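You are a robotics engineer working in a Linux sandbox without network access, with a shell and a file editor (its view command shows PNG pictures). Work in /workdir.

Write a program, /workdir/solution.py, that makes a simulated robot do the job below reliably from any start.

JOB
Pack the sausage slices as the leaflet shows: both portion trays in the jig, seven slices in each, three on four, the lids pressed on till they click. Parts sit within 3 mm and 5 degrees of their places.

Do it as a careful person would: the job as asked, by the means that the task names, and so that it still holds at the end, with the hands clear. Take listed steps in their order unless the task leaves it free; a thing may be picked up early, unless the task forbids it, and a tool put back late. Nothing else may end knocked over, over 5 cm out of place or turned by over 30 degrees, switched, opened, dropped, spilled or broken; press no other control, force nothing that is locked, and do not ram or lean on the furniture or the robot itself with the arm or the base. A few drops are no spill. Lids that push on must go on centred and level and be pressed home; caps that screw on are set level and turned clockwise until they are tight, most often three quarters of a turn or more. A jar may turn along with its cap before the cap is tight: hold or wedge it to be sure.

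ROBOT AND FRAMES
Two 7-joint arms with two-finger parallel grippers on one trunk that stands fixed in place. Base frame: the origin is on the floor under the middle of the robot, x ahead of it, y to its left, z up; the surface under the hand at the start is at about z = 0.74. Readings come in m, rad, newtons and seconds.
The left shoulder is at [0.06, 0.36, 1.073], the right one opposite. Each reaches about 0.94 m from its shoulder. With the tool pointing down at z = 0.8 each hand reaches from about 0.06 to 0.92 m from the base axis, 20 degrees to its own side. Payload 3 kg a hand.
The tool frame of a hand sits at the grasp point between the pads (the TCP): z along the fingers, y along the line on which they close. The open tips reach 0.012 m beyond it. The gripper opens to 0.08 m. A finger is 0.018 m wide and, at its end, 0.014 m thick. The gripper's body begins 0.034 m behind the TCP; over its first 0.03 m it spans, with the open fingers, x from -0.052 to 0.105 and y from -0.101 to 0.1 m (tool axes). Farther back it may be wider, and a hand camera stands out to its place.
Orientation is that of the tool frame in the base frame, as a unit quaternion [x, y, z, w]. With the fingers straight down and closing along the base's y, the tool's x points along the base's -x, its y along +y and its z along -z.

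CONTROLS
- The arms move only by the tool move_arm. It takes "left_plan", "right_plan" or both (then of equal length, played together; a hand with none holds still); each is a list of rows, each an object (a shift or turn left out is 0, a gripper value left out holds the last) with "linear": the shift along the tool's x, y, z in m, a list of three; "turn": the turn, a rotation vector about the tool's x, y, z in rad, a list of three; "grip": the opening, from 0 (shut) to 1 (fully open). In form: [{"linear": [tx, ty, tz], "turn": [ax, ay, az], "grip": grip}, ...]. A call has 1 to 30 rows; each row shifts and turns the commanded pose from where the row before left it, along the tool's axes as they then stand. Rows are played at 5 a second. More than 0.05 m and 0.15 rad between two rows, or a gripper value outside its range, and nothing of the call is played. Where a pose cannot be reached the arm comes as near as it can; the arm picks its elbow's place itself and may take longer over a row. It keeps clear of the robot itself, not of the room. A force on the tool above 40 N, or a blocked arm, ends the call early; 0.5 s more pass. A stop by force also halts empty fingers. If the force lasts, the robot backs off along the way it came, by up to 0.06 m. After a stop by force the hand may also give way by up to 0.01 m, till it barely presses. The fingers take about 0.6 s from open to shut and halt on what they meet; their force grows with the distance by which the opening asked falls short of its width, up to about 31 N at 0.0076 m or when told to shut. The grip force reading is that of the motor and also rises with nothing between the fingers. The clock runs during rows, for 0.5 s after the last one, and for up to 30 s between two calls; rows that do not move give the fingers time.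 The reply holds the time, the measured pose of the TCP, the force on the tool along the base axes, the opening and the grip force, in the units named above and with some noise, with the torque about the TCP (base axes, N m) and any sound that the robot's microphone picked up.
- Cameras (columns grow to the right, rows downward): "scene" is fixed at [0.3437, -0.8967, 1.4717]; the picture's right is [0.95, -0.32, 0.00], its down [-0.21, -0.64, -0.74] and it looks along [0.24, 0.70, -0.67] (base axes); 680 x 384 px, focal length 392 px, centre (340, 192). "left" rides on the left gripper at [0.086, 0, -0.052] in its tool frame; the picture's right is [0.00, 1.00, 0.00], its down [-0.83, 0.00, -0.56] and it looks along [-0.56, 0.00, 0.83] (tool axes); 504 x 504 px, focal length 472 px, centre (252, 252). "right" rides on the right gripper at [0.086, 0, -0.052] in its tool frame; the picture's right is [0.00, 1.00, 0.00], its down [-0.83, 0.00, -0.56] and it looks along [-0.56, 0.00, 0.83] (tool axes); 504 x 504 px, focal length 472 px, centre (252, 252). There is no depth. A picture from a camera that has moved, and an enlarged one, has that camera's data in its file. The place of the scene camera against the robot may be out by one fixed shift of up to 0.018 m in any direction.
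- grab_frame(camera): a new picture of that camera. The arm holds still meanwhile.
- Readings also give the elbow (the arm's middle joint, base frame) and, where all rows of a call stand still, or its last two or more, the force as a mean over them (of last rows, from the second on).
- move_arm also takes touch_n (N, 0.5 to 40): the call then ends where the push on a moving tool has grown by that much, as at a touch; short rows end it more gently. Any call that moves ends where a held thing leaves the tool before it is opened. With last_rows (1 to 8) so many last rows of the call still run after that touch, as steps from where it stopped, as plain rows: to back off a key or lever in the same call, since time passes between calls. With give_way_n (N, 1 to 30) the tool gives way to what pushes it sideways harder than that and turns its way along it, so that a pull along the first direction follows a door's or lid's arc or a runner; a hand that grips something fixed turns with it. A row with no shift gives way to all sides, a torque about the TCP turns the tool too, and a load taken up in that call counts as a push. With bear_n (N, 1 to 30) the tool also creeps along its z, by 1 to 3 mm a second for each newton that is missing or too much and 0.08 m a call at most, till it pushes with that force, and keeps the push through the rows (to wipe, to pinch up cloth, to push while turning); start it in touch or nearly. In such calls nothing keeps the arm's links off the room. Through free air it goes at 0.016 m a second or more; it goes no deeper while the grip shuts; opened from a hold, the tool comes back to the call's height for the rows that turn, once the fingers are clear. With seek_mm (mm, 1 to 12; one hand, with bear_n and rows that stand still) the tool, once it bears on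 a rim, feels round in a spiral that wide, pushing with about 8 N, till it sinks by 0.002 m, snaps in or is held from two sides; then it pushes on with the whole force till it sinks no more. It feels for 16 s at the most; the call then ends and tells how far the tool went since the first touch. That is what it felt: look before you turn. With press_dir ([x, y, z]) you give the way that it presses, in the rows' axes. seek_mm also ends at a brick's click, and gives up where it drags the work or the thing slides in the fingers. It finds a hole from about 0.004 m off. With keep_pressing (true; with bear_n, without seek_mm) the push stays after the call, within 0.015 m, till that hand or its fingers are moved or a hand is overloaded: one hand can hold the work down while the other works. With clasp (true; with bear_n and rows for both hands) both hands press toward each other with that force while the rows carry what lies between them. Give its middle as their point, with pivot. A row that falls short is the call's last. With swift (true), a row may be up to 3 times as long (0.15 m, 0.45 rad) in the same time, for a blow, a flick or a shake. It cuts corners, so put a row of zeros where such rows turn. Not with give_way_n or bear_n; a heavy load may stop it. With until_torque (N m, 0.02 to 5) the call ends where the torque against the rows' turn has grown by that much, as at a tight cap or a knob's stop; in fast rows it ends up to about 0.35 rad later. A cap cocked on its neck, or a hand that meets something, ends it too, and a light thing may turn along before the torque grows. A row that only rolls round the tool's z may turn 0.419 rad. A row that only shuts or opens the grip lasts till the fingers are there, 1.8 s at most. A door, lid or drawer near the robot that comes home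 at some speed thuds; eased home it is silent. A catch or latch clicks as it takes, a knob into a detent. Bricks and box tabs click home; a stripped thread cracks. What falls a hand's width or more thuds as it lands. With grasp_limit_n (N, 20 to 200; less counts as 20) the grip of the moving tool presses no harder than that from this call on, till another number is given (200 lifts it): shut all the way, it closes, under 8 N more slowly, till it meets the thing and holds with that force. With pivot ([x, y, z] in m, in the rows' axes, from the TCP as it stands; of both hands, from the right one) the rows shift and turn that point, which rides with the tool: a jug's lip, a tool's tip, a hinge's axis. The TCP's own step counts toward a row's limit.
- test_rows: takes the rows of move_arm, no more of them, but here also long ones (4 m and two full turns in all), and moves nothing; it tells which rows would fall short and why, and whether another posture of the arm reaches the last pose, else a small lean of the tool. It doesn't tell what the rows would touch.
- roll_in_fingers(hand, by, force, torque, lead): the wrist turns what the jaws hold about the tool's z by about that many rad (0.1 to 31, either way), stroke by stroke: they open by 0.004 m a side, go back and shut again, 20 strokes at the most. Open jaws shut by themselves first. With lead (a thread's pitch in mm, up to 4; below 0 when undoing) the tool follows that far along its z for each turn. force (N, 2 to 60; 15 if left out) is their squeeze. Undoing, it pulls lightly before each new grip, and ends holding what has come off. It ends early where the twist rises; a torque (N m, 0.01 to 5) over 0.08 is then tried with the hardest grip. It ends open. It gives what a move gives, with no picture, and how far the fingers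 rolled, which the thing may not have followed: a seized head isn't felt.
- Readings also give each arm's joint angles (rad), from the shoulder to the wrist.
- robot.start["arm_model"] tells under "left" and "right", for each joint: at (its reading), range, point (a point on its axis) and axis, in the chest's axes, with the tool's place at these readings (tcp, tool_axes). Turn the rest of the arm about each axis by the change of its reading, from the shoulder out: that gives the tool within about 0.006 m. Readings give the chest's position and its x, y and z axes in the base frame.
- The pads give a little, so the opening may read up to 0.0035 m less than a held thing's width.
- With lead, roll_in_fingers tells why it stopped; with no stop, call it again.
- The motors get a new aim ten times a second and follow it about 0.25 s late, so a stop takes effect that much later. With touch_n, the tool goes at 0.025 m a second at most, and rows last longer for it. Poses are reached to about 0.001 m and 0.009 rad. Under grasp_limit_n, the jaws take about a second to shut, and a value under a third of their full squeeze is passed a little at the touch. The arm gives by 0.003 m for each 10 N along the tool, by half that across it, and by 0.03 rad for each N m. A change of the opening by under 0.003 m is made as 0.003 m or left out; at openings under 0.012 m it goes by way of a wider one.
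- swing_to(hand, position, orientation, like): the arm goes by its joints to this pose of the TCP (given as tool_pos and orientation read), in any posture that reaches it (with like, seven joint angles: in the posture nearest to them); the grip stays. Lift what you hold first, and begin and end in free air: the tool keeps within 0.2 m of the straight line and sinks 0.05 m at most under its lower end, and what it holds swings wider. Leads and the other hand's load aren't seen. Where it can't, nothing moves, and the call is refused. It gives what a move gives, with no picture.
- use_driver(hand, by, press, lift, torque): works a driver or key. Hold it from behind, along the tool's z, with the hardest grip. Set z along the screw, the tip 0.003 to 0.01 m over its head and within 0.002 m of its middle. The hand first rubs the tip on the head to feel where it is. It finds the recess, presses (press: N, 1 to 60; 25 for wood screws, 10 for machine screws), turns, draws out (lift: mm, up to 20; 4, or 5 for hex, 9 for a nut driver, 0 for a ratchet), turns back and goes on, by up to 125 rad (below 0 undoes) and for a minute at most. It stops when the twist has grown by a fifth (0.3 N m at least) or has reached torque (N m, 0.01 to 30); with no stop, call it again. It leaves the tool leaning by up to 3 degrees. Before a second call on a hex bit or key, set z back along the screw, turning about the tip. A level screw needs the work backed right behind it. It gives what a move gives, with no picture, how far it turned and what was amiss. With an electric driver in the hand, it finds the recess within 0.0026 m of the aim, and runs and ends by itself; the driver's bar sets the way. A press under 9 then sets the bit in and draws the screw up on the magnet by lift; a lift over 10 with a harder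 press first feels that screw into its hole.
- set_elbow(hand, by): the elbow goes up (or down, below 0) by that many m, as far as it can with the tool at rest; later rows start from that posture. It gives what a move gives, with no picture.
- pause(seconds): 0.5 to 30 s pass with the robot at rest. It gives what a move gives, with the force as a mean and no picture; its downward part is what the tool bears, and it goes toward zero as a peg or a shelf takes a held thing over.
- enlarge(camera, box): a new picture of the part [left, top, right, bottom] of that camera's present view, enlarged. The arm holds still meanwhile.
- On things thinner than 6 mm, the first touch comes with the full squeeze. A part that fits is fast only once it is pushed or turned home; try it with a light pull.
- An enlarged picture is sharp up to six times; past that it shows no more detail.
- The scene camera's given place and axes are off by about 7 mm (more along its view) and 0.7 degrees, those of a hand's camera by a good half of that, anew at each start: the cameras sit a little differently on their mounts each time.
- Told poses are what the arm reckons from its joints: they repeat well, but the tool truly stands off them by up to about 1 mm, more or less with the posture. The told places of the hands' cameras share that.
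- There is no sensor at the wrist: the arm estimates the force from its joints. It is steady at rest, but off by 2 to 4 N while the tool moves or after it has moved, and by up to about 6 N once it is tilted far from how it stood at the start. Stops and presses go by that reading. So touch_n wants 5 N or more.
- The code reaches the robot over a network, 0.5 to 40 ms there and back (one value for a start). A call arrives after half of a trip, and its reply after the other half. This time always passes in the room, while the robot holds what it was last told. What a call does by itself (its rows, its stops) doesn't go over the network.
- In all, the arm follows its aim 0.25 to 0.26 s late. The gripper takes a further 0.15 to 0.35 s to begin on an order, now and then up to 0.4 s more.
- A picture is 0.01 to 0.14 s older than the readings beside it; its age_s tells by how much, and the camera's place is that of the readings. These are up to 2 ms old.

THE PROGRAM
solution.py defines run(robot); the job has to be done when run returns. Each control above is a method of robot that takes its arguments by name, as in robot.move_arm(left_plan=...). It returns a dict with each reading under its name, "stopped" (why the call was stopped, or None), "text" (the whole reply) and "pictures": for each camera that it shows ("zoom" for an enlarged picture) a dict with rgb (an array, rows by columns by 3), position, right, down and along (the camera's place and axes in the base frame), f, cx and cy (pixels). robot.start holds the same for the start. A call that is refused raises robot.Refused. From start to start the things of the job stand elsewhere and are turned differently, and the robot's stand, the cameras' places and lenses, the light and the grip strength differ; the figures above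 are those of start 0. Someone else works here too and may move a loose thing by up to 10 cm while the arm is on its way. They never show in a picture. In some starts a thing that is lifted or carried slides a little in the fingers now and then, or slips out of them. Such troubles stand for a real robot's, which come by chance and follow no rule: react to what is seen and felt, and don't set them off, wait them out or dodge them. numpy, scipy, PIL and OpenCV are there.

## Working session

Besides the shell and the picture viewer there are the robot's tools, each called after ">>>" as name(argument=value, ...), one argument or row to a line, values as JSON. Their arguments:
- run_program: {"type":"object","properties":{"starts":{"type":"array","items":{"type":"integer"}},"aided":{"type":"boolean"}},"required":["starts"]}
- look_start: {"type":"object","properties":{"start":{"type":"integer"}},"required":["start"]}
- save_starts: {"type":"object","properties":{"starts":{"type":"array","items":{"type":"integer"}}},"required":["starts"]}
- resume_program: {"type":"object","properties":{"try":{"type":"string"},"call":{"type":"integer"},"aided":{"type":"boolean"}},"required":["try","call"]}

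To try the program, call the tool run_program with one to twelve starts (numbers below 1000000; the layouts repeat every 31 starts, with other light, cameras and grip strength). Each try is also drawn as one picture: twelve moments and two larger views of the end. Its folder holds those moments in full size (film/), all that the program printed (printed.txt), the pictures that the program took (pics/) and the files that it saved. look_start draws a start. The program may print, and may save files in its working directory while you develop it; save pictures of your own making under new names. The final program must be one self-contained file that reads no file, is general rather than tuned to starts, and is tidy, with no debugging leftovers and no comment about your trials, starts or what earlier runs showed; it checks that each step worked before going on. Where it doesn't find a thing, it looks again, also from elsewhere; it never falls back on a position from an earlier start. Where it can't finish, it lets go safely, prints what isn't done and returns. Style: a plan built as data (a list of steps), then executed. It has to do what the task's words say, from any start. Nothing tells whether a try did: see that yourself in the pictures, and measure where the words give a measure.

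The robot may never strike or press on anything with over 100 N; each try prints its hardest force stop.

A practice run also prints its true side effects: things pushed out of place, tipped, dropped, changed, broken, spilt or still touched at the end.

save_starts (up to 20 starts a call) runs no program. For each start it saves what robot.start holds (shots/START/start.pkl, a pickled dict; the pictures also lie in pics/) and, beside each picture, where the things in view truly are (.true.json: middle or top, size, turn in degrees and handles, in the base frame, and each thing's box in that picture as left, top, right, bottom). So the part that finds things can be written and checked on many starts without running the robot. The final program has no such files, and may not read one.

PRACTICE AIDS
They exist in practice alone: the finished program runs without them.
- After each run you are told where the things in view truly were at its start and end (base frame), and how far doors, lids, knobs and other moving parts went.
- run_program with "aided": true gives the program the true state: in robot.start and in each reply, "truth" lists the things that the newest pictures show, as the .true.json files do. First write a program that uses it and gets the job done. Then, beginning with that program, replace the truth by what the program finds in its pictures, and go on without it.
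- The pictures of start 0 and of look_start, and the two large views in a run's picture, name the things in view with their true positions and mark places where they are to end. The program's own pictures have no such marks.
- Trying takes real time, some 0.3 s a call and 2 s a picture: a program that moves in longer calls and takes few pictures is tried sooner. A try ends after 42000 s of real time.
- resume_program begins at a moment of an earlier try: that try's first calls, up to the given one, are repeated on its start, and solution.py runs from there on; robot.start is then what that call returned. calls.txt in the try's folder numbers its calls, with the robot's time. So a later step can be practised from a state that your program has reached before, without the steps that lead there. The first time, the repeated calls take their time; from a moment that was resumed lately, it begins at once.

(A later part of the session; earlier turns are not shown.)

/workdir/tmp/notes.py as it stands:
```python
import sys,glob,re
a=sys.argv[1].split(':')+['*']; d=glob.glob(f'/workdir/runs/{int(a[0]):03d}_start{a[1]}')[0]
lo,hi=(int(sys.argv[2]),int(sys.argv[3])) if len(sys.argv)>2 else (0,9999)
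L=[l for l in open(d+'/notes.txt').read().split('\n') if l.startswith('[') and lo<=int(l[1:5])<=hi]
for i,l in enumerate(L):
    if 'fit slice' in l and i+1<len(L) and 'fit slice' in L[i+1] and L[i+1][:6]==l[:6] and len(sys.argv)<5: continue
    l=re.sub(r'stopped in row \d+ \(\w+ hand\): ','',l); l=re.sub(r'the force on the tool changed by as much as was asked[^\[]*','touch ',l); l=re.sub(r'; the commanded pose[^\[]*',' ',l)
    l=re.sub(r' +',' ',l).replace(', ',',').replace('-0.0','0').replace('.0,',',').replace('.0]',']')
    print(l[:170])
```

```bash
cd /workdir/tmp && sed -i "s/if 'fit slice' in l and i+1<len(L) and 'fit slice' in L\[i+1\] and L\[i+1\]\[:6\]==l\[:6\] and len(sys.argv)<5: continue/if len(sys.argv)<5 and ('check_pack' in l or ('best_fit slice' in l and i+1<len(L) and 'best_fit slice' in L[i+1] and L[i+1][:6]==l[:6])): continue/" notes.py; python3 notes.py 12 76 150 | cut -c1-140; python3 notes.py 12 400 440| cut -c1-140; python3 notes.py 12 495 999 | cut -c1-200;  python3 notes.py 12 | grep -E "measure slice|DRAG|SHIFT" | cut -c1-130
```

```text
[ 77] measure sheet moved [1.2,-0.3,0] -0.3 seen 0.20 sup 0.90 
[ 77] measure sheet moved [-0.5,0.2,0] -0.8 seen 0.23 sup 0.90 
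[ 77] found {'jig': 1,'tray': 2,'slice': 14,'lid': 2,'sheet': 2}
[ 77] load_tray right
[ 79] measure tray moved [0.1,-0.5,0] -0.1 seen 1.00 sup 0.99 ERR [-0.1,-0.8,0.3] 0.4 tilt 0/0
[ 83] measure tray moved [0.1,-0.5,0] 0.2 seen 0.25 sup 0.86 ERR [0,-1.4,0.3] 0.7 tilt 0/0
[ 83] grasp right [484,-288,766] [-168,0,0] open 0.028 hold [0,55,-26]
[ 88] pinch 0.0031 18.5
[ 92] right STOP touch [581.6,-99,770] [-2.6,0.4,2.2] 0.0031
[ 98] right STOP touch [600.4,-154.5,760.4] [-1.3,0.2,1.5] 0.0139
[ 101] measure tray moved [1,0.7,0] 0.1 seen 1.00 sup 0.86 ERR [0.2,-0.5,0.4] 0.3 tilt 0/0
[ 101] load_tray left
[ 103] measure tray moved [1.1,-0.6,0] 0.4 seen 1.00 sup 0.95 ERR [0.4,-1,0.3] -0.2 tilt 0/0
[ 106] measure tray moved [-0.8,1.2,0] 0.2 seen 0.25 sup 1.00 ERR [-0.4,0.2,0.3] 0.0 tilt 0/0
[ 106] grasp right [582,107,766] [10,0,0] open 0.028 hold [0,56,-26]
[ 109] pinch 0.0031 18.6
[ 113] right STOP touch [582.2,-58.3,770.7] [-2.4,0.1,1.9] 0.0031
[ 119] right STOP touch [600.3,-2.8,760.7] [-2,0,2.1] 0.0139
[ 122] measure tray moved [0.5,0.5,0] 0.1 seen 1.00 sup 0.98 ERR [1.3,-0.7,0.4] 0.3 tilt 0/0
[ 122] lay_slice right 0 -1.5
[ 124] measure slice moved [2.1,-0.2,0] 0.3 seen 1.00 sup 0.98 ERR [0.4,-0.8,0.3] -0.4 tilt 0/0
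[ 125] grasp right [767,-267,758] [-178,0,0] open 0.046 hold [0,0,-9]
[ 128] pinch 0.0316 6.3
[ 131] fit slice moved [0.3,0.8,0] -0.1 seen 0.31 sup 0.95 ERR [-0.4,-0.4,0.3] -0.5 tilt 0/0
[ 142] measure tray moved [-1.1,1.2,0] 0.1 seen 1.00 sup 0.82 ERR [0.2,0,0.4] 0.2 tilt 0/0
[ 142] best_fit slice moved [0.1,-0.2,0] 0.7 seen 1.00 sup 0.90 ERR [-0.5,-0.4,0.4] -1.0 tilt 0/0
[ 142] SHIFT tray [1.1,-1.2,0]
[ 144] grasp right [580,-210,770] [0,0,0] open 0.028 hold [0,55,-26]
[ 147] pinch 0.0031 18.8
[ 400] pinch 0.0316 6.5
[ 400] set_down
[ 407] measure slice moved [3.9,0.5,0] 179.8 seen 1.00 sup 0.92 ERR [4.8,-1,0.3] 179.1 tilt 0/0
[ 408] grasp left [769,275,758] [175,0,0] open 0.046 hold [0,0,-9]
[ 412] pinch 0.0316 5.7
[ 415] fit slice moved [-1,0.6,0] -0.8 seen 0.39 sup 0.32 ERR [-0.1,5.1,-0.1] 178.7 tilt 0/0
[ 415] PRINT lay_slice left 1 -1: the slice isn't seen where it should be in the fingers
[ 416] set_down
[ 419] lay_slice left 1 -1
[ 422] measure slice moved [-4.4,1,0] -179.8 seen 1.00 sup 0.98 ERR [-0.1,0.2,0.3] -0.3 tilt 0/0
[ 423] grasp left [760,276,758] [-4,0,0] open 0.046 hold [0,0,-9]
[ 426] pinch 0.0316 6.0
[ 429] fit slice moved [-1,-0.8,0] 0.2 seen 0.35 sup 0.68 ERR [-0.6,-1.2,0.3] -0.8 tilt 1/1
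[ 435] measure tray moved [-0.2,0.1,0] 0.1 seen 0.98 sup 0.95 ERR [-0.8,-1.1,0.3] -0.1 tilt 0/0
[ 435] best_fit slice moved [-0.2,0.6,0] -0.2 seen 1.00 sup 0.89 ERR [-1.5,-1.5,-0.7] -0.2 tilt 0/0
[ 435] lay_slice left 1 1
[ 437] measure slice moved [0.6,0.6,0] 0.2 seen 1.00 sup 0.86 ERR [-0.8,0.2,0.3] -0.2 tilt 0/0
[ 438] grasp left [771,336,758] [-2,0,0] open 0.042 hold [0,0,-9]
[ 496] fit lid moved [0,0.8,0] -0.3 seen 0.36 sup 0.67 
[ 503] fit lid moved [0,-0.5,0.6] 0.2 seen 1.00 sup 0.97 
[ 503] press_lid right
[ 505] right STOP touch [582.2,-155.1,805.9] [-2.2,-0.4,1.9] 0.0138
[ 514] right ['heard: snap'] [582.8,-154.8,804.4] [-5.8,-1.3,20] 0.0138
[ 518] measure lid moved [0.4,-0.4,0] 0.3 seen 1.00 sup 0.85 
[ 518] set_lid left
[ 521] measure lid moved [-0.4,-0.4,0] 0 seen 1.00 sup 0.99 
[ 525] measure lid moved [0,-0.6,0] 0 seen 1.00 sup 0.61 
[ 525] grasp left [564,379,764] [172,0,0] open 0.062 hold [0,0,-2]
[ 529] pinch 0.0389 5.8
[ 532] fit lid moved [-0.9,0.3,0] 0.1 seen 0.37 sup 0.66 
[ 538] fit lid moved [-0.1,-0.6,1.1] -0.3 seen 1.00 sup 0.99 
[ 538] press_lid left
[ 540] left STOP touch [580.8,-3.8,805.5] [-0.9,0.4,1.5] 0.0139
[ 550] left ['heard: snap'] [581,-4,804] [-4.8,4.2,18.2] 0.0139
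[ 554] measure lid moved [-0.6,-0.3,0] -0.2 seen 1.00 sup 0.87 
[ 555] real 692 s drops 0
[ 124] measure slice moved [2.1,-0.2,0] 0.3 seen 1.00 sup 0.98 ERR [0.4,-0.8,0.3] -0.4 tilt 0/0
[ 142] SHIFT tray [1.1,-1.2,0]
[ 154] measure slice moved [2.5,-0.9,0] 0.3 seen 1.00 sup 0.98 ERR [0.4,-0.6,0.3] -0.5 tilt 0/0
[ 177] measure slice moved [0.4,-0.4,0] 0.0 seen 1.00 sup 0.98 ERR [-1.3,-0.9,0.3] -0.6 tilt 0/0
[ 194] measure slice moved [1.2,-1,0] -0.5 seen 1.00 sup 0.98 ERR [-0.4,-1.3,0.3] -0.3 tilt 0/0
[ 209] measure slice moved [1.1,-1.3,0] -0.3 seen 1.00 sup 0.98 ERR [-1.2,-1.2,0.3] -0.5 tilt 0/0
[ 227] DRAG [522,-4,753] [0.2,1.4,0] -2.7
[ 237] measure slice moved [1.7,-0.3,0] 0.1 seen 1.00 sup 0.98 ERR [0.6,-0.6,0.3] -0.6 tilt 0/0
[ 254] SHIFT tray [-1.3,-1.4,0]
[ 264] DRAG [639,-2,753] [0.5,-0.4,0] 3.3
[ 275] measure slice moved [1.4,0.2,0] 0.1 seen 1.00 sup 0.98 ERR [0.6,-0.7,0.3] -0.3 tilt 0/0
[ 293] measure slice moved [-4.6,0.8,0] -179.9 seen 1.00 sup 0.87 ERR [-6,0.6,0.3] 179.6 tilt 0/0
[ 307] DRAG [562,-2,753] [-0.9,-1.2,0] 0.6
[ 314] DRAG [600,0,753] [-0.3,-2.8,0] 1.5
[ 323] measure slice moved [0.2,0.6,0] 0.0 seen 1.00 sup 0.86 ERR [-0.7,0.2,0.3] -0.4 tilt 0/0
[ 338] measure slice moved [-4.6,-0.5,0] 179.9 seen 1.00 sup 0.85 ERR [-6,0,0.3] 179.4 tilt 0/0
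[ 352] DRAG [619,-153,763] [0.4,-2.9,0] 2.3
[ 359] DRAG [620,-154,763] [-0.5,-1.7,0] -0.6
[ 369] measure slice moved [0.5,1,0] -0.3 seen 1.00 sup 0.86 ERR [-1.1,0.2,0.3] -1.5 tilt 0/0
[ 384] DRAG [581,-158,763] [0.3,2,0] 0.1
[ 393] measure slice moved [1.6,0.5,0] 0.3 seen 1.00 sup 0.84 ERR [0.4,0.2,0.3] -0.6 tilt 0/0
[ 407] measure slice moved [3.9,0.5,0] 179.8 seen 1.00 sup 0.92 ERR [4.8,-1,0.3] 179.1 tilt 0/0
[ 422] measure slice moved [-4.4,1,0] -179.8 seen 1.00 sup 0.98 ERR [-0.1,0.2,0.3] -0.3 tilt 0/0
[ 437] measure slice moved [0.6,0.6,0] 0.2 seen 1.00 sup 0.86 ERR [-0.8,0.2,0.3] -0.2 tilt 0/0
[ 453] measure slice moved [0.6,0,0] -0.2 seen 1.00 sup 0.96 ERR [-0.4,0.4,0.3] -0.5 tilt 0/0
[ 467] measure slice moved [-0.7,-0.4,0] 0.4 seen 1.00 sup 0.82 ERR [-0.1,0.1,0.3] -0.2 tilt 0/0
```

View /workdir/runs/012_start0/film/11_949s.png

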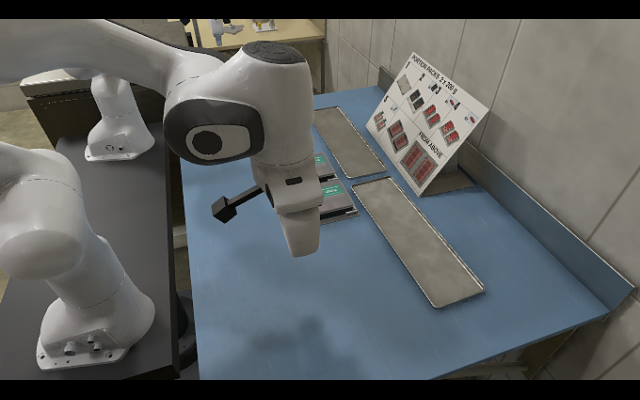

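```bash
cd /workdir && cat build.sh && cat src/a_head.py src/b_vision.py
```

```text
#!/bin/bash
cd /workdir; cat src/[a-e]_*.py > pack.py
if [ "$1" = clean ]; then cp pack.py solution.py; else cat pack.py src/z_debug.py > solution.py; fi
python3 -c "import ast;ast.parse(open('/workdir/solution.py').read())" && python3 -c "exec(open('/workdir/solution.py').read())" && wc -l pack.py
"""Pack fourteen sausage slices into two lidded portion trays, as the leaflet shows.

Everything is found with the two hand cameras, by fitting the outlines of known shapes.
Lengths are in m and angles in rad; poses are in the base frame unless said otherwise.
"""
from collections import Counter, namedtuple
from itertools import product

import cv2
import numpy as np
from scipy.ndimage import maximum_filter
from scipy.spatial.transform import Rotation

# The robot.
SHOULDER = {"left": np.array([0.06, 0.36, 1.073]), "right": np.array([0.06, -0.36, 1.073])}
SIGN = {"left": 1, "right": -1}
FULL_OPENING = 0.08
NARROW_OPENING = 0.014      # for touching and pushing with the finger tips
TIP = 0.012                 # how far the finger tips reach beyond the TCP
FINGER = 0.0144             # thickness of a finger's end
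FINGER_WIDTH = 0.018

# The workplace.
NOMINAL_TABLE = 0.74
WORK_AREA = np.array([[0.25, -0.80], [1.0, 0.70]])
PLATE = 0.004               # thickness of the jig's plate, of a tray's floor and of a steel sheet
POCKET_Y = 0.076            # from the jig's middle to a pocket's middle
TRAY_HEIGHT = 0.032
RIB_HEIGHT = 0.0045
SLICE_WIDTH, SLICE_THICKNESS = 0.034, 0.010
LID_HEIGHT = 0.022          # from the skirt's foot to the label
LID_HOME = 0.048            # from the tray's foot to the label of a lid that is pressed home
PITCH = 0.0385              # from slice to slice along a tray


class Trouble(Exception):
    """An action went wrong in a way that another attempt may mend."""


# ---------------------------------------------------------------- geometry

def rot(vector):
    return Rotation.from_rotvec(vector).as_matrix()


def rotvec(matrix):
    return Rotation.from_matrix(matrix).as_rotvec()


def wrap(angle, period=2 * np.pi):
    return (angle + period / 2) % period - period / 2


class Pose:
    """A rigid frame: its origin p and its axes, the columns of R."""

    def __init__(self, p, R=np.eye(3)):
        self.p, self.R = np.array(p, float), R

    @staticmethod
    def of(p, yaw=0.0, tilt=0.0, roll=0.0):
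        """A frame turned by yaw about the vertical, then by roll about its x, then by tilt about its y."""
        return Pose(p, Rotation.from_euler("ZXY", [yaw, roll, tilt]).as_matrix())

    def __matmul__(self, other):
        return Pose(self.apply(other.p), self.R @ other.R)

    def apply(self, points):
        return np.asarray(points) @ self.R.T + self.p

    def inverse(self):
        return Pose(-self.p @ self.R, self.R.T)

    def nudged(self, change):
        """The pose after a shift and a turn (six numbers) in its own axes."""
        return self @ Pose(change[:3], rot(change[3:]))

    def shifted(self, x=0.0, y=0.0, z=0.0):
        return Pose(self.p + [x, y, z], self.R)

    def at(self, z):
        return Pose([*self.p[:2], z], self.R)

    def levelled(self):
        return Pose.of(self.p, self.yaw)

    def both_ways(self):
        return self, self @ Pose.of([0, 0, 0], np.pi)

    def distance(self, other):
        return np.linalg.norm(self.p[:2] - other.p[:2])

    @property
    def z(self):
        return self.p[2]

    @property
    def yaw(self):
        return np.arctan2(-self.R[0, 1], self.R[1, 1])

    @property
    def tilt(self):
        return np.arctan2(-self.R[2, 0], self.R[2, 2])

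    @property
    def roll(self):
        return np.arcsin(np.clip(self.R[2, 1], -1, 1))

    @property
    def lean(self):
        return np.arccos(min(1.0, abs(self.R[2, 2])))


def lattice(xs, ys, zs):
    return np.array(list(product(xs, ys, zs)), float)


def rectangle(length, width, z, radius=0.0):
    """Points round a level rectangle with rounded corners."""
    points = []
    for quarter, (sx, sy) in enumerate([(1, 1), (-1, 1), (-1, -1), (1, -1)]):
        for angle in np.linspace(quarter, quarter + 1, 5 if radius else 1) * np.pi / 2:
            points.append([sx * (length / 2 - radius) + radius * np.cos(angle),
                           sy * (width / 2 - radius) + radius * np.sin(angle), z])
    return np.array(points)


def oval(half_length, half_width, x, z):
    """Points round one face of a slice, which is a little blunter than an ellipse."""
    angle = np.linspace(0, 2 * np.pi, 64, endpoint=False)
    c, s = np.cos(angle), np.sin(angle)
    return np.c_[x + half_length * np.sign(c) * abs(c) ** 0.87,
                 half_width * np.sign(s) * abs(s) ** 0.83, z + 0 * c]


def basin(length, width, height, wall):
    """The top faces of the floor and the four walls of an open box."""
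    return ([rectangle(length, width, PLATE)]
            + [rectangle(wall, width, height) + [sign * (length - wall) / 2, 0, 0] for sign in (-1, 1)]
            + [rectangle(length, wall, height) + [0, sign * (width - wall) / 2, 0] for sign in (-1, 1)])


class Relief:
    """The height of what stands on the table, made from convex bodies."""

    CELL = 0.001

    def __init__(self, table, bodies):
        heights = np.full(self.cells(WORK_AREA[1]) + 1, table, np.float32)
        for body in sorted(bodies, key=lambda body: body[:, 2].max()):
            cv2.fillConvexPoly(heights, cv2.convexHull(self.cells(body)[:, ::-1]), body[:, 2].max())
        self.heights = cv2.dilate(heights, np.ones((3, 3), np.uint8))

    def cells(self, points):
        return np.rint((np.clip(points[..., :2], *WORK_AREA) - WORK_AREA[0]) / self.CELL).astype(np.int32)

    def under(self, points):
        return self.heights[tuple(np.moveaxis(self.cells(points), -1, 0))]

    def gaps(self, points):
        return points[..., 2] - self.under(points)


# ---------------------------------------------------------------- vision

def paleness(r, g, b):
    return (r - b) / (r + b + 60)


def blackness(r, g, b):
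    return (0.3 * r - b) / 150


def redness(r, g, b):
    return (r - g) / 250


def greenness(r, g, b):
    return (g - r) / 100


# outline: points whose hull is what a camera sees of the thing; feature: a colour measure that is higher on it
# than round it, by contrast at the least; cell: the grid of the coarse search; bodies: what fingers can run into.
Shape = namedtuple("Shape", "name outline feature contrast cell bodies")

JIG_POSTS = [lattice(sx * np.array(xs), pocket + sy * np.array(ys), [0, 0.0135])
             for pocket, sx, sy in product((-POCKET_Y, POCKET_Y), (-1, 1), (-1, 1))
             for xs, ys in [((0.054, 0.091), (0.059, 0.068)), ((0.082, 0.091), (0.029, 0.068))]]
JIG = Shape("jig", rectangle(0.192, 0.298, 0), paleness, 0.04, 0.004, [rectangle(0.192, 0.298, 0)] + JIG_POSTS)
SHEET = Shape("sheet", rectangle(0.140, 0.452, 0.012), paleness, 0.04, 0.004, basin(0.140, 0.452, 0.012, 0.005))
TRAY = Shape("tray", rectangle(0.1615, 0.115, TRAY_HEIGHT, 0.007), blackness, 0.04, 0.003,
             basin(0.160, 0.114, TRAY_HEIGHT, 0.003)
             + [rectangle(0.003, 0.108, PLATE + RIB_HEIGHT) + [x, 0, 0] for x in (-PITCH, 0, PITCH)])
SLICE = Shape("slice", np.r_[oval(0.0461, 0.0164, 0.0026, 0.0047), oval(0.044, 0.0156, -0.0038, -0.001)],
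              redness, 0.016, 0.002, [oval(0.047, SLICE_WIDTH / 2, 0, SLICE_THICKNESS / 2)])
LID = Shape("lid", rectangle(0.1287, 0.0399, 0), greenness, 0.05, 0.0025,
            [rectangle(0.168, 0.122, -0.012), rectangle(0.130, 0.043, 0)])


class View:
    """A picture with its camera's pose and a mask of the pixels that may be used."""

    def __init__(self, picture, mount):
        axes = np.c_[picture["right"], picture["down"], picture["along"]]
        self.told = Pose(picture["position"], rot(rotvec(axes)))
        self.camera = self.told.nudged(mount)
        self.f = picture["f"]
        self.centre = np.array([picture["cx"], picture["cy"]]) - 0.5
        self.rgb = cv2.GaussianBlur(np.asarray(picture["rgb"], np.float32), (0, 0), 0.8)
        self.clear = np.ones(self.rgb.shape[:2], np.float32)
        self.features = {}

    def local(self, points):
        return (points - self.camera.p) @ self.camera.R

    def project(self, points):
        local = self.local(points)
        return self.f * local[..., :2] / np.maximum(local[..., 2:], 0.005) + self.centre

    def region(self, points):
        """The mask of the pixels that a convex body covers."""
        mask = np.zeros_like(self.clear)
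        cv2.fillConvexPoly(mask, cv2.convexHull(np.rint(self.project(points)).astype(np.int32)), 1.0)
        return mask

    def hide(self, points):
        self.clear = self.clear * (1 - self.region(points))

    def sample(self, feature, pixels):
        """The feature at these pixels, and which of them may be used."""
        if feature not in self.features:
            self.features[feature] = feature(*np.moveaxis(self.rgb, 2, 0))
        pixels = np.clip(pixels, -9, 9999).astype(np.float32)
        return (cv2.remap(self.features[feature], pixels, None, cv2.INTER_LINEAR),
                cv2.remap(self.clear, pixels, None, cv2.INTER_LINEAR) > 0.999)


def silhouette(view, points, count=160):
    """Evenly spread points on a convex body's outline in a view, with their outward normals."""
    pixels = view.project(points)
    first = cv2.convexHull(pixels.astype(np.float32), returnPoints=False)[:, 0]
    second = np.roll(first, -1)
    lengths = np.linalg.norm(points[second] - points[first], axis=1)
    ends = np.cumsum(lengths)
    along = (np.arange(count) + 0.5) / count * ends[-1]
    k = np.searchsorted(ends, along)
    share = ((ends[k] - along) / lengths[k])[:, None]
    side = pixels[second[k]] - pixels[first[k]]
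    normals = np.c_[side[:, 1], -side[:, 0]] / np.linalg.norm(side, axis=1, keepdims=True)
    return share * points[first[k]] + (1 - share) * points[second[k]], normals


def edges(view, shape, points, normals, reach):
    """How many pixels out from each point the shape's edge lies, if there is one, and if it is in view."""
    scale = view.f / np.maximum(view.local(points)[:, 2], 0.005)
    step = np.maximum(reach * scale, 4.0) / 16
    gap = np.maximum(2 * step, 1.3)[:, None]
    offsets = np.arange(-16, 17) * step[:, None]
    pixels = view.project(points)[:, None]
    inner, inner_clear = view.sample(shape.feature, pixels + (offsets - gap)[..., None] * normals[:, None])
    outer, outer_clear = view.sample(shape.feature, pixels + (offsets + gap)[..., None] * normals[:, None])
    clear = inner_clear & outer_clear
    drop = np.where(clear, inner - outer, 0)
    peaks = drop[:, 1:-1] * ((drop[:, 1:-1] >= drop[:, :-2]) & (drop[:, 1:-1] >= drop[:, 2:]))
    rows, best = np.arange(len(points)), 1 + peaks.argmax(1)
    before, peak, after = (drop[rows, best + k] for k in (-1, 0, 1))
    between = np.clip(0.5 * (before - after) / np.minimum(before - 2 * peak + after, -1e-9), -1, 1)
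    seen = clear[:, 10:23].all(1)
    return (best - 16 + between) * step, seen & (peaks[rows, best - 1] > shape.contrast), seen, step * 16, scale


class Fit:
    """A fitted pose, the share of the outline that was in view and the share of that which lay on edges."""

    def __init__(self, pose, seen, support):
        self.pose, self.seen, self.support = pose, seen, support

    def good(self, seen, support):
        return self.seen >= seen and self.support >= support


def fit(views, shape, guess, freedom, reach=0.008, mount=None):
    """Move a shape from a guessed pose till its outline lies on the edges in the views.

    freedom tells how far the guess may be out, for three shifts and three turns in the shape's axes.
    If a mount is given, this correction of the camera's pose is fitted too, in place.
    """
    spread = np.r_[freedom, [0.01] * 3 + [0.02] * 3 if mount is not None else [0] * 6] + 1e-7
    change = np.r_[np.zeros(6), mount if mount is not None else np.zeros(6)]
    for width in np.maximum(reach * 0.7 ** np.arange(10), 0.0015):
        pose = guess.nudged(change[:6])
        normal, target = np.diag(spread ** -2.0), -change * spread ** -2.0
        total = in_view = on_edge = 0
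        for view in views:
            points, normals = silhouette(view, pose.apply(shape.outline))
            offset, found, seen, span, scale = edges(view, shape, points, normals, width)
            local = view.local(points)
            slope = np.c_[normals, -(normals * local[:, :2]).sum(1) / np.maximum(local[:, 2], 0.005)]
            slope *= scale[:, None]
            own = slope @ view.camera.R.T @ pose.R
            jacobian = np.c_[own, np.cross((points - pose.p) @ pose.R, own), -slope, np.cross(slope, local)]
            weight = found / (1 + (3 * offset / span) ** 2) ** 2 / (0.5 * span) ** 2
            normal += jacobian.T @ (weight[:, None] * jacobian)
            target += jacobian.T @ (weight * offset)
            total, in_view = total + len(points), in_view + seen.sum()
            on_edge += (found / (1 + (offset / np.maximum(2.0, 0.001 * scale)) ** 4)).sum()
        change += np.linalg.solve(normal, target)
        if mount is not None:
            mount[:] = change[6:]
            for view in views:
                view.camera = view.told.nudged(mount)
    return Fit(guess.nudged(change[:6]), in_view / total, on_edge / max(in_view, 1))


def best_fit(views, shape, guesses, freedom, reach):
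    return max((fit(views, shape, guess, freedom, reach) for guess in guesses), key=lambda result: result.support)


def measure(views, shape, guess, reach, rise=0.0):
    """Fit a thing that may have slid and turned on its support. A slice, cut on the bias, is tried both ways round."""
    freedom = [reach, reach, rise, 0, 0, 15 * reach]
    result = best_fit(views, shape, guess.both_ways() if shape is SLICE else [guess], freedom, reach)
    if shape is TRAY:       # Highlights give the rim a second edge inside the true one.
        steps = [(0, 0), (0.0018, 0), (-0.0018, 0), (0, 0.0018), (0, -0.0018)]
        result = best_fit(views, shape, [result.pose @ Pose([x, y, 0]) for x, y in steps], freedom, 0.0015)
    return result


def likely_places(view, shape, z, count):
    """Coarse poses of a level shape at height z: where its plan best matches the view's edges, seen from above."""
    axes = [np.arange(low, high, shape.cell) for low, high in WORK_AREA.T]
    grid = np.stack(np.meshgrid(*axes, [z + shape.outline[:, 2].max()], indexing="ij"), -1)[:, :, 0]
    values, clear = view.sample(shape.feature, view.project(grid))
    clear = cv2.erode((clear & (view.local(grid)[..., 2] > 0.02)).astype(np.uint8), np.ones((5, 5), np.uint8))
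    if clear.sum() < 100:
        return []
    window = tuple(slice(index.min(), index.max() + 1) for index in np.nonzero(clear))
    slopes = np.array(np.gradient(cv2.GaussianBlur(values[window], (0, 0), 0.8)))
    slopes *= clear[window] / (np.hypot(*slopes) + shape.contrast / 2)
    radius = int(np.linalg.norm(shape.outline[:, :2], axis=1).max() / shape.cell) + 4
    yaws = np.radians(np.arange(-90, 90, 4))
    scores = np.zeros((len(yaws), *slopes[0].shape), np.float32)
    for score, yaw in zip(scores, yaws):
        plan = np.zeros((2 * radius + 1,) * 2, np.float32)
        corners = np.rint(Pose.of([0, 0, 0], yaw).apply(shape.outline)[:, 1::-1] / shape.cell) + radius
        cv2.fillConvexPoly(plan, cv2.convexHull(corners.astype(np.int32)), 1.0)
        normals = np.array(np.gradient(cv2.GaussianBlur(plan, (0, 0), 1.0)))
        for slope, normal in zip(slopes, normals / np.hypot(*normals).sum()):
            score += cv2.filter2D(slope, -1, normal, borderType=cv2.BORDER_CONSTANT)
    peaks = np.argwhere((scores == maximum_filter(scores, 9, mode=("wrap", "constant", "constant"))) & (scores > 0.15))
    return [Pose.of([*grid[window][i, j, :2], z], yaws[k])
            for k, i, j in sorted(peaks, key=lambda peak: -scores[tuple(peak)])[:count]]


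def search(view, shape, z, count, rise=0.0):
    """The fits of the things of this shape that lie level at height z, give or take rise, well inside a view."""
    fits = [measure([view], shape, place, 4 * shape.cell, rise) for place in likely_places(view, shape, z, count)]
    return [result for result in fits if result.good(0.8, 0.7)]


def distinct(fits):
    """The best fit of each thing."""
    kept = []
    for result in sorted(fits, key=lambda result: -result.seen * result.support):
        if all(result.pose.distance(other.pose) > 0.03 for other in kept):
            kept.append(result)
    return kept


def find_stray(views, shape, z, known):
    """The pose of a thing that lies anyhow, at height z or above, and isn't one of the known ones; or None."""
    rolls = (0, -0.6, 0.6, -1.2, 1.2) if shape is SLICE else (0, -0.25, 0.25)
    leans = [(0, roll) for roll in rolls] + [(-0.3, 0), (0.3, 0)]
    freedom, eye = [0.015, 0.015, 0.015, 0.5, 0.3, 0.2], views[0].camera.p
    fits = []
    for place in likely_places(views[0], shape, z + 0.015, 12 if shape is SLICE else 4):
        for rise, (tilt, roll) in product((0.003, 0.014, 0.025, 0.036), leans):
            p = eye + (place.p - eye) * (z + rise - eye[2]) / (place.z - eye[2])
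            result = fit(views, shape, Pose.of(p, place.yaw, tilt, roll), freedom, 0.008)
            if z - 0.004 < result.pose.z < z + 0.06 and not any(coincide(result.pose, pose) for pose in known):
                fits.append(result)
    if not fits:
        return None
    pose = max(fits, key=lambda result: result.seen * result.support).pose
    result = best_fit(views, shape, pose.both_ways(), freedom, 0.004)
    return result.pose if result.good(0.5, 0.6) else None


def coincide(pose, other):
    return np.linalg.norm(pose.p - other.p) < 0.007 and abs(pose.R[:, 0] @ other.R[:, 0]) > 0.96
```

```bash
cd /workdir && cat src/c_arm.py src/d_handle.py
```

```text
# ---------------------------------------------------------------- arms

def hand_points(opening, closed):
    """Points on the underside of the hand, and of the room that its fingers sweep as they shut to a width."""
    along = np.linspace(-FINGER_WIDTH / 2, FINGER_WIDTH / 2, 7)
    finger = np.r_[lattice(along, np.linspace(closed / 2, opening / 2 + FINGER, 9), [-TIP]),
                   lattice(along, [opening / 2 + FINGER + 0.004], [0.014])]
    body = lattice(np.linspace(-0.105, 0.052, 33), np.linspace(-0.101, 0.101, 42), [0.034])
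    return np.r_[finger, finger * [1, -1, 1], body]


class Arm:
    """One arm. Its aims are poses of the hand: at the TCP, with z up the fingers and the camera toward -x."""

    TOOL = Pose([0, 0, 0], np.diag([-1.0, 1.0, -1.0]))
    CAMERA = Pose.of([-0.086, 0.0, 0.052], tilt=-0.593)     # it looks down its z
    WRIST_MIDDLE, WRIST_SWING = -0.785, 2.70
    STRETCH = 0.707         # the most that the wrist's centre may be from the shoulder

    def __init__(self, robot, side):
        self.robot, self.side = robot, side
        self.reply = robot.start
        self.mount = np.zeros(6)
        self.parked = False
        self.jig = None     # the jig's pose as this arm finds it

    def reading(self, name):
        return self.reply[f"{self.side}_{name}"]

    @property
    def hand(self):
        return Pose(self.reading("tool_pos"), Rotation.from_quat(self.reading("orientation")).as_matrix()) @ self.TOOL

    @property
    def holding(self):
        return self.reading("finger_force") > 2.0 and self.reading("gripper_width") > 0.0015

    def bearing(self, aim):
        x, y, _ = aim.p - SHOULDER[self.side]
        return np.arctan2(y, x)

    def wrist_turn(self, aim):
        """How far the last joint is from the middle of its range at this aim."""
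        return wrap(SIGN[self.side] * (aim.yaw - self.bearing(aim)) - self.WRIST_MIDDLE)

    def turn(self, start, end):
        """The change of yaw between two aims, the way round that the wrist allows."""
        return (self.bearing(end) - self.bearing(start)
                + SIGN[self.side] * (self.wrist_turn(end) - self.wrist_turn(start)))

    def stretch(self, aim):
        axis = -aim.R[:, 2]
        wrist = aim.p - 0.207 * axis - SHOULDER[self.side]
        return np.hypot(np.linalg.norm(np.cross(wrist, axis)) - 0.088, wrist @ axis)

    def reaches(self, aim):
        return self.stretch(aim) <= self.STRETCH and abs(self.wrist_turn(aim)) <= self.WRIST_SWING

    def viewing(self, point, distance, yaw, tilt, roll=0.0):
        """The aim that puts a point in the middle of the camera's picture."""
        return Pose.of(point, yaw, tilt, roll) @ Pose(-self.CAMERA.apply([0, 0, -distance]))

    def viewpoint(self, point, distance, slant):
        """The handiest aim from which the camera sees a point along a line with this slant (x, y), or None."""
        def cost(aim):
            line = (aim @ self.CAMERA).R[:, 2]
            return 8 * np.linalg.norm(line[:2] - slant) + 0.2 * abs(self.turn(self.hand, aim)) + abs(aim.roll)

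        aims = [self.viewing(point, distance, *angles) for angles in
                product(np.radians(np.arange(-180, 180, 15)), (0.0, 0.15, 0.3, 0.45, 0.55), (-0.25, 0.0, 0.25))]
        return min(filter(self.reaches, aims), key=cost, default=None)

    def play(self, rows, **options):
        """Play rows; returns why they were stopped, if they were."""
        for first in range(0, len(rows), 30):
            self.reply = self.robot.move_arm(**{f"{self.side}_plan": rows[first:first + 30]}, **options)
            if self.reply["stopped"]:
                break
        return self.reply["stopped"]

    def rows(self, aim, step):
        """The rows of a straight way from the measured pose to an aim."""
        start = last = self.hand
        angles = np.array([start.yaw, start.tilt, start.roll])
        turns = np.array([self.turn(start, aim), aim.tilt - start.tilt, aim.roll - start.roll])
        count = int(max(np.linalg.norm(aim.p - start.p) / step, np.linalg.norm(turns) / 0.115)) + 1
        rows = []
        for share in np.arange(1, count + 1) / count:
            pose = Pose.of(start.p + share * (aim.p - start.p), *(angles + share * turns))
            change, last = (last @ self.TOOL).inverse() @ pose @ self.TOOL, pose
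            rows.append({"linear": change.p.tolist(), "turn": rotvec(change.R).tolist()})
        return rows

    def arrived(self, aim, within):
        miss = aim.inverse() @ self.hand
        return np.linalg.norm(miss.p) < within and np.linalg.norm(rotvec(miss.R)) < 12 * within

    def move(self, aim, step=0.04, opening=None):
        """Go straight to an aim through free air."""
        self.parked = False
        for _ in range(3):
            rows = self.rows(aim, step) + [{}, {}]
            if opening is not None:
                rows[0]["grip"] = opening / FULL_OPENING
            if self.play(rows):
                raise Trouble(f"the {self.side} arm was stopped: {self.reply['stopped']}")
            if self.arrived(aim, 0.004):
                return
        raise Trouble(f"the {self.side} arm fell short of {np.round(aim.p, 3)}")

    def settle(self, aim):
        """Make up for what friction in the joints has left of the way to an aim."""
        for _ in range(3):
            if not self.arrived(aim, 0.0008):
                self.move(aim, 0.015)

    def feel(self, aim, force=7.0, step=0.004):
        """Go slowly toward an aim; returns whether a touch cut the way short."""
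        stopped = self.play(self.rows(aim, step), touch_n=force)
        if stopped and "left the tool" in stopped:
            raise Trouble(f"the {self.side} arm was stopped: {stopped}")
        return bool(stopped)

    def lower(self, aim, slack):
        """Come straight down on an aim, ready to stop; a touch may end the way this far above it."""
        self.settle(aim.at(self.hand.z))
        for _ in range(2):
            if not self.feel(aim):
                return self.settle(aim)
            if self.hand.z < aim.z + slack:
                return None
        raise Trouble(f"the {self.side} hand met something on its way down")

    def rise(self, z):
        if self.hand.z < z - 0.003:
            self.move(self.hand.at(z), 0.02)

    def wait(self):
        self.play([{}, {}])

    def grip(self, opening):
        self.play([{"grip": opening / FULL_OPENING}], grasp_limit_n=20)

    def look(self):
        """A view from the hand's camera, without the fingers."""
        view = View(self.robot.grab_frame(camera=self.side)["pictures"][self.side], self.mount)
        inside = self.reading("gripper_width") / 2
        for sign in (-1, 1):
            across = sign * np.array([inside - 0.001, inside + FINGER + 0.003])
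            view.hide(self.hand.apply(lattice([-0.0105, 0.01], across, [-TIP - 0.001, 0.04])))
        return view


# ---------------------------------------------------------------- the table and what lies on it

# places: frames on a thing's top whose y is the line on which the fingers close; bite: how far the tips go below
# that top, at best and at the least; squeezes: the openings asked, one after the other, till the thing is held.
Grip = namedtuple("Grip", "places width bite least_bite openings squeezes")
GRIPS = {
    "tray": Grip([Pose([x, y, TRAY_HEIGHT]) for x in (0, -0.025, 0.025) for y in (-0.0555, 0.0555)],
                 0.003, 0.018, 0.005, (0.028, 0.016), (0.0,)),
    "slice": Grip([Pose([x, 0, SLICE_THICKNESS / 2]) for x in (0, -0.012, 0.012, -0.024, 0.024)],
                  0.030, 0.008, 0.004, (0.046, 0.042, 0.039), (0.0303, 0.027, 0.0237)),
    "lid": Grip([Pose([x, 0, 0]) for x in (0, -0.03, 0.03)], 0.043, 0.010, 0.005, (0.062,), (0.038, 0.0345)),
}
RESTING_HEIGHT = {"tray": 0.0, "slice": PLATE + SLICE_THICKNESS / 2, "lid": LID_HEIGHT}
LOOKOUTS = {
    "right": [(0.58, -0.10), (0.48, -0.28), (0.54, -0.44), (0.54, -0.60), (0.74, -0.54), (0.74, -0.34), (0.76, -0.14)],
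    "left": [(0.54, 0.06), (0.48, 0.20), (0.54, 0.34), (0.54, 0.48), (0.74, 0.42), (0.74, 0.23), (0.76, 0.04)],
}
JIG_VIEWS = [(0, 0.55, 0.34), (0, 0.0, 0.33), (45, 0.1, 0.20), (90, 0.5, 0.36), (90, 0.0, 0.30),
             (135, 0.1, 0.20), (180, 0.3, 0.34), (180, 0.0, 0.24), (-45, 0.3, 0.25)]
SLANTS = [(0.0, 0.0), (-0.2, -0.3), (-0.2, 0.3), (0.35, 0.0)]

Grasp = namedtuple("Grasp", "cost arm thing aim opening")
Load = namedtuple("Load", "arm thing hold opening")      # hold: the thing's pose in the hand's frame


class Thing:
    def __init__(self, shape, pose, astray=False):
        self.shape, self.pose = shape, pose
        self.astray = astray    # whether it may have left that pose
        self.rescues = 0


class Handler:
    """Knows where things lie, and finds, takes, carries and sets down any of them."""

    def __init__(self, robot):
        self.arms = {side: Arm(robot, side) for side in ("right", "left")}
        self.table = NOMINAL_TABLE
        self.things = []
        self.spots = []         # poses in which a slice may be put by
        self.load = None

    def relief(self, without):
        return Relief(self.table, [thing.pose.apply(body) for thing in self.things for body in thing.shape.bodies
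                                   if thing is not without and not thing.astray])

    def arms_by_readiness(self):
        return sorted(self.arms.values(), key=lambda arm: arm.parked)

    def park(self, arm):
        if not arm.parked:
            arm.rise(self.table + 0.14)
            arm.move(Pose([0.42, SIGN[arm.side] * 0.48, self.table + 0.29]))
            arm.parked = True

    def travel(self, arm, aim, opening):
        """Bring an empty hand to an aim, over everything on the table and with the other arm out of the way."""
        for other in self.arms.values():
            if other is not arm:
                self.park(other)
        height = self.table + (0.13 if any(thing.astray for thing in self.things) else 0.075)
        arm.rise(height)
        arm.move(aim.at(max(aim.z, height)), opening=opening)
        if aim.z < height:
            arm.move(aim, 0.02)

    def lookouts(self, arm):
        for x, y in LOOKOUTS[arm.side]:
            self.travel(arm, arm.viewing([x, y, self.table], 0.40, 0.0, 0.45 if x < 0.6 else 0.15), FULL_OPENING)
            yield arm.look()

    def look_at(self, arm, point, distance, slant=(0.0, 0.0)):
        aim = arm.viewpoint(point, distance, slant)
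        if aim is None:
            raise Trouble(f"the {arm.side} camera can't be brought over {np.round(point, 3)}")
        self.travel(arm, aim, FULL_OPENING)
        return arm.look()

    def locate(self, thing):
        """Find a thing anew, however it lies: first round where it last was, then ever farther off."""
        shape = thing.shape
        known = [other.pose for other in self.things if other.shape is shape and not other.astray]
        places = [Pose([x, y, 0]) for places in LOOKOUTS.values() for x, y in places]
        places = [thing.pose] + sorted(places, key=thing.pose.distance)
        for place in places:
            for _ in range(2):
                point = place.at(self.table + 0.015).p
                arm = min(self.arms.values(), key=lambda arm: arm.stretch(Pose(point)) + 0.1 * arm.parked)
                views = [self.look_at(arm, point, 0.26 if shape is SLICE else 0.33, slant) for slant in SLANTS]
                pose = find_stray(views, shape, self.table + RESTING_HEIGHT[shape.name], known)
                if pose is None:
                    break
                if pose.distance(place) < 0.06:
                    thing.pose = pose
                    return
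                place = pose
        raise Trouble(f"a {shape.name} wasn't found")

    @staticmethod
    def reaching(arm, frame, depth, roll=0.0):
        """The aim with the finger tips this deep under a frame, tilted as little as the reach allows; or None."""
        for tilt in [np.clip(frame.tilt, -0.15, 0.5), *np.arange(0, 0.66, 0.05)]:
            skew = tilt - frame.tilt
            height = TIP * np.cos(skew) + FINGER_WIDTH / 2 * abs(np.sin(skew)) - depth
            aim = Pose.of(frame.apply([0, 0, height]), frame.yaw, tilt, roll)
            if arm.reaches(aim):
                return aim
        return None

    def grasps(self, thing, arms):
        """The ways to take a thing that are in reach and leave room for the hand."""
        grip, relief = GRIPS[thing.shape.name], self.relief(thing)
        hands = {opening: hand_points(opening, grip.width) for opening in grip.openings}
        frames = [(place, frame) for place in grip.places for frame in (thing.pose @ place).both_ways()]
        for arm, (place, frame) in product(arms, frames):
            for roll in {np.clip(frame.roll, -0.3, 0.3), 0.0} if abs(frame.roll) < 0.75 else ():
                aim = self.reaching(arm, frame, grip.bite + grip.width / 2 * abs(np.sin(frame.roll - roll)), roll)
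                if aim is None:
                    continue
                awkward = arm.stretch(aim) + 20 * abs(place.p[0]) + (aim.inverse() @ frame).lean + 0.3 * arm.parked
                for opening, points in hands.items():
                    lift = max(0.0, 0.0015 - relief.gaps(aim.apply(points)).min())
                    if grip.bite - lift >= grip.least_bite:
                        yield Grasp(awkward + 150 * lift - 30 * opening, arm, thing, aim.shifted(z=lift), opening)

    def hover(self, grasp):
        self.travel(grasp.arm, grasp.aim.shifted(z=0.06 if grasp.thing.shape is SLICE else 0.035), grasp.opening)

    def pinch(self, grasp):
        """Come down from the hover and shut the fingers, no harder than the thing needs."""
        arm, thing = grasp.arm, grasp.thing
        arm.lower(grasp.aim, 0.002)
        for opening in GRIPS[thing.shape.name].squeezes:
            arm.grip(opening)
            arm.wait()
            if arm.holding:
                return
        arm.grip(grasp.opening)
        raise Trouble(f"the {thing.shape.name} isn't between the fingers")

    def take(self, grasp):
        grasp.thing.astray = True
        self.pinch(grasp)
        self.load = Load(grasp.arm, grasp.thing, grasp.arm.hand.inverse() @ grasp.thing.pose, grasp.opening)

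    def carry(self, aim):
        """Bring the load over an aim, clear of everything on the table."""
        arm, thing, hold, _ = self.load
        points = np.r_[hold.apply(np.concatenate(thing.shape.bodies) - [0, 0, 0.01]), [[0, 0, -TIP]]]
        hang = -min((points @ pose.R.T)[:, 2].min() for pose in (arm.hand, aim))
        height = max(self.relief(thing).heights.max(), self.table + PLATE + TRAY_HEIGHT) + 0.011 + hang
        arm.rise(height)
        arm.move(aim.at(max(height, arm.hand.z)), 0.03)
        if not arm.holding:
            raise Trouble(f"the {thing.shape.name} is no longer in the fingers")

    def measure_load(self):
        """See where the load now is in the fingers; returns its pose in the hand's frame."""
        arm, thing, hold, _ = self.load
        result = fit([arm.look()], thing.shape, arm.hand @ hold, [0.005, 0.001, 0.0002, 0, 0.003, 0.03], 0.006)
        if not result.good(0.2, 0.5):
            raise Trouble(f"the {thing.shape.name} isn't seen where it should be in the fingers")
        self.load = self.load._replace(hold=arm.hand.inverse() @ result.pose)
        return self.load.hold

    def release(self, opening=None):
        arm, thing, hold, wide = self.load
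        thing.pose, self.load = arm.hand @ hold, None
        arm.grip(opening or wide)
        return thing

    def set_down(self, takers):
        """Put the load by: a slice on a free spot where one of these arms can take it, anything else where it was."""
        arm, thing, hold, _ = self.load
        options = self.stagings(takers) if thing.shape is SLICE else []
        _, aim, spot = min(options, key=lambda option: option[0], default=(0, thing.pose @ hold.inverse(), None))
        self.carry(aim)
        arm.lower(aim, 0.02)
        self.release()
        if spot is not None:
            thing.pose, thing.astray = thing.pose.levelled().at(spot.z), False

    def stagings(self, takers):
        """The ways to lay the held slice on a free spot: (cost, aim, spot)."""
        arm, thing, hold, _ = self.load
        relief = self.relief(thing)
        room = lattice(np.linspace(-0.045, 0.045, 19), np.linspace(-0.028, 0.028, 12), [0])
        lowest = np.r_[hold.apply(oval(0.044, 0.0, 0, -SLICE_THICKNESS / 2)), lattice([-0.009, 0.009], [0], [-TIP])]
        for spot in (way for spot in self.spots for way in spot.both_ways()):
            if relief.under(spot.apply(room)).max() > spot.z:
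                continue
            level = spot @ hold.inverse()
            tilts = sorted(np.arange(0, 0.66, 0.05), key=lambda tilt: abs(tilt - level.tilt))
            aim = next(filter(arm.reaches, (Pose.of(level.p, level.yaw, tilt) for tilt in tilts)), None)
            if aim is not None:
                aim = aim.shifted(z=spot.z - SLICE_THICKNESS / 2 + 0.001 - aim.apply(lowest)[:, 2].min())
                upright = {taker: spot.both_ways()[taker.side == "right"].shifted(z=0.01) for taker in takers}
                stretch = min(taker.stretch(pick) + 2 * (not taker.reaches(pick)) for taker, pick in upright.items())
                on_table = spot.z < self.table + RESTING_HEIGHT["slice"] - 0.001
                yield stretch + on_table + 0.2 * abs(aim.tilt - level.tilt) + 0.1 * spot.distance(arm.hand), aim, spot

    def shift(self, thing, goal):
        """Slide a tray or a closed pack to a goal close by, without lifting it."""
        grasp = min(self.grasps(thing, self.arms.values()), key=lambda grasp: grasp.cost, default=None)
        if grasp is None:
            raise Trouble(f"there is no room to take hold of the {thing.shape.name}")
        self.hover(grasp)
        self.pinch(grasp)
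        grasp.arm.feel(goal @ thing.pose.inverse() @ grasp.arm.hand, 10, 0.002)
        grasp.arm.grip(grasp.opening)

    def drag(self, thing, motion):
        """Slide a slice under a light touch of the finger tips; motion is the change of its pose."""
        relief, points = self.relief(thing), hand_points(NARROW_OPENING, NARROW_OPENING)
        offsets = lattice([0, -0.02, 0.02], [0, -0.008, 0.008], [SLICE_THICKNESS / 2])
        options = []
        for arm, offset, quarter in product(self.arms.values(), offsets, range(4)):
            start = self.reaching(arm, thing.pose.levelled() @ Pose.of(offset, quarter * np.pi / 2), 0.0)
            if start is not None and arm.reaches(motion @ start):
                gap = min(relief.gaps(aim.apply(points)).min() for aim in (start, motion @ start))
                cost = (300 * max(0.002 - gap, 0) + 30 * np.linalg.norm(offset[:2]) + start.lean + 0.3 * arm.parked
                        + 0.5 * (quarter % 2 == 0) + 0.1 * abs(arm.turn(arm.hand, start)))
                options.append((cost, arm, start))
        if not options:
            raise Trouble("a slice can't be reached to be dragged")
        _, arm, start = min(options, key=lambda option: option[0])
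        self.travel(arm, start.shifted(z=0.045), NARROW_OPENING)
        arm.settle(start.shifted(z=0.045))
        arm.feel(start.shifted(z=0.008))
        if not arm.feel(start.shifted(z=-0.008), 6, 0.002):
            raise Trouble("the slice wasn't felt under the finger tips")
        arm.feel((motion @ arm.hand).shifted(z=-0.0005), 12, 0.003)

    def room_for(self, thing):
        """The shift of a slice, along a free way, that best makes room for the fingers beside it."""
        relief = self.relief(thing)
        underside = thing.pose.apply(np.r_[oval(0.044, 0.015, 0, -0.005), oval(0.03, 0.005, 0, -0.005)])
        across = thing.pose.levelled().apply(lattice(np.linspace(-0.01, 0.01, 5), np.linspace(-0.037, 0.037, 26), [0]))

        def cost(shift):
            way = underside + np.linspace(0, 1, 20)[:, None, None] * shift
            rubbing = np.maximum(-relief.gaps(way) - 0.002, 0).mean(1)
            ground = np.median(relief.under(way[-1]))
            bumps = np.maximum(relief.under(np.r_[way[-1], across + shift]) - ground - 0.002, 0).mean()
            return 5 * (rubbing.max() - rubbing[0]) + bumps + 0.005 * np.linalg.norm(shift)

        return Pose(min((rot([0, 0, angle]) @ [length, 0, 0] for angle in np.radians(np.arange(0, 360, 15))
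                         for length in (0.02, 0.035, 0.05, 0.08, 0.12, 0.16)), key=cost))
```

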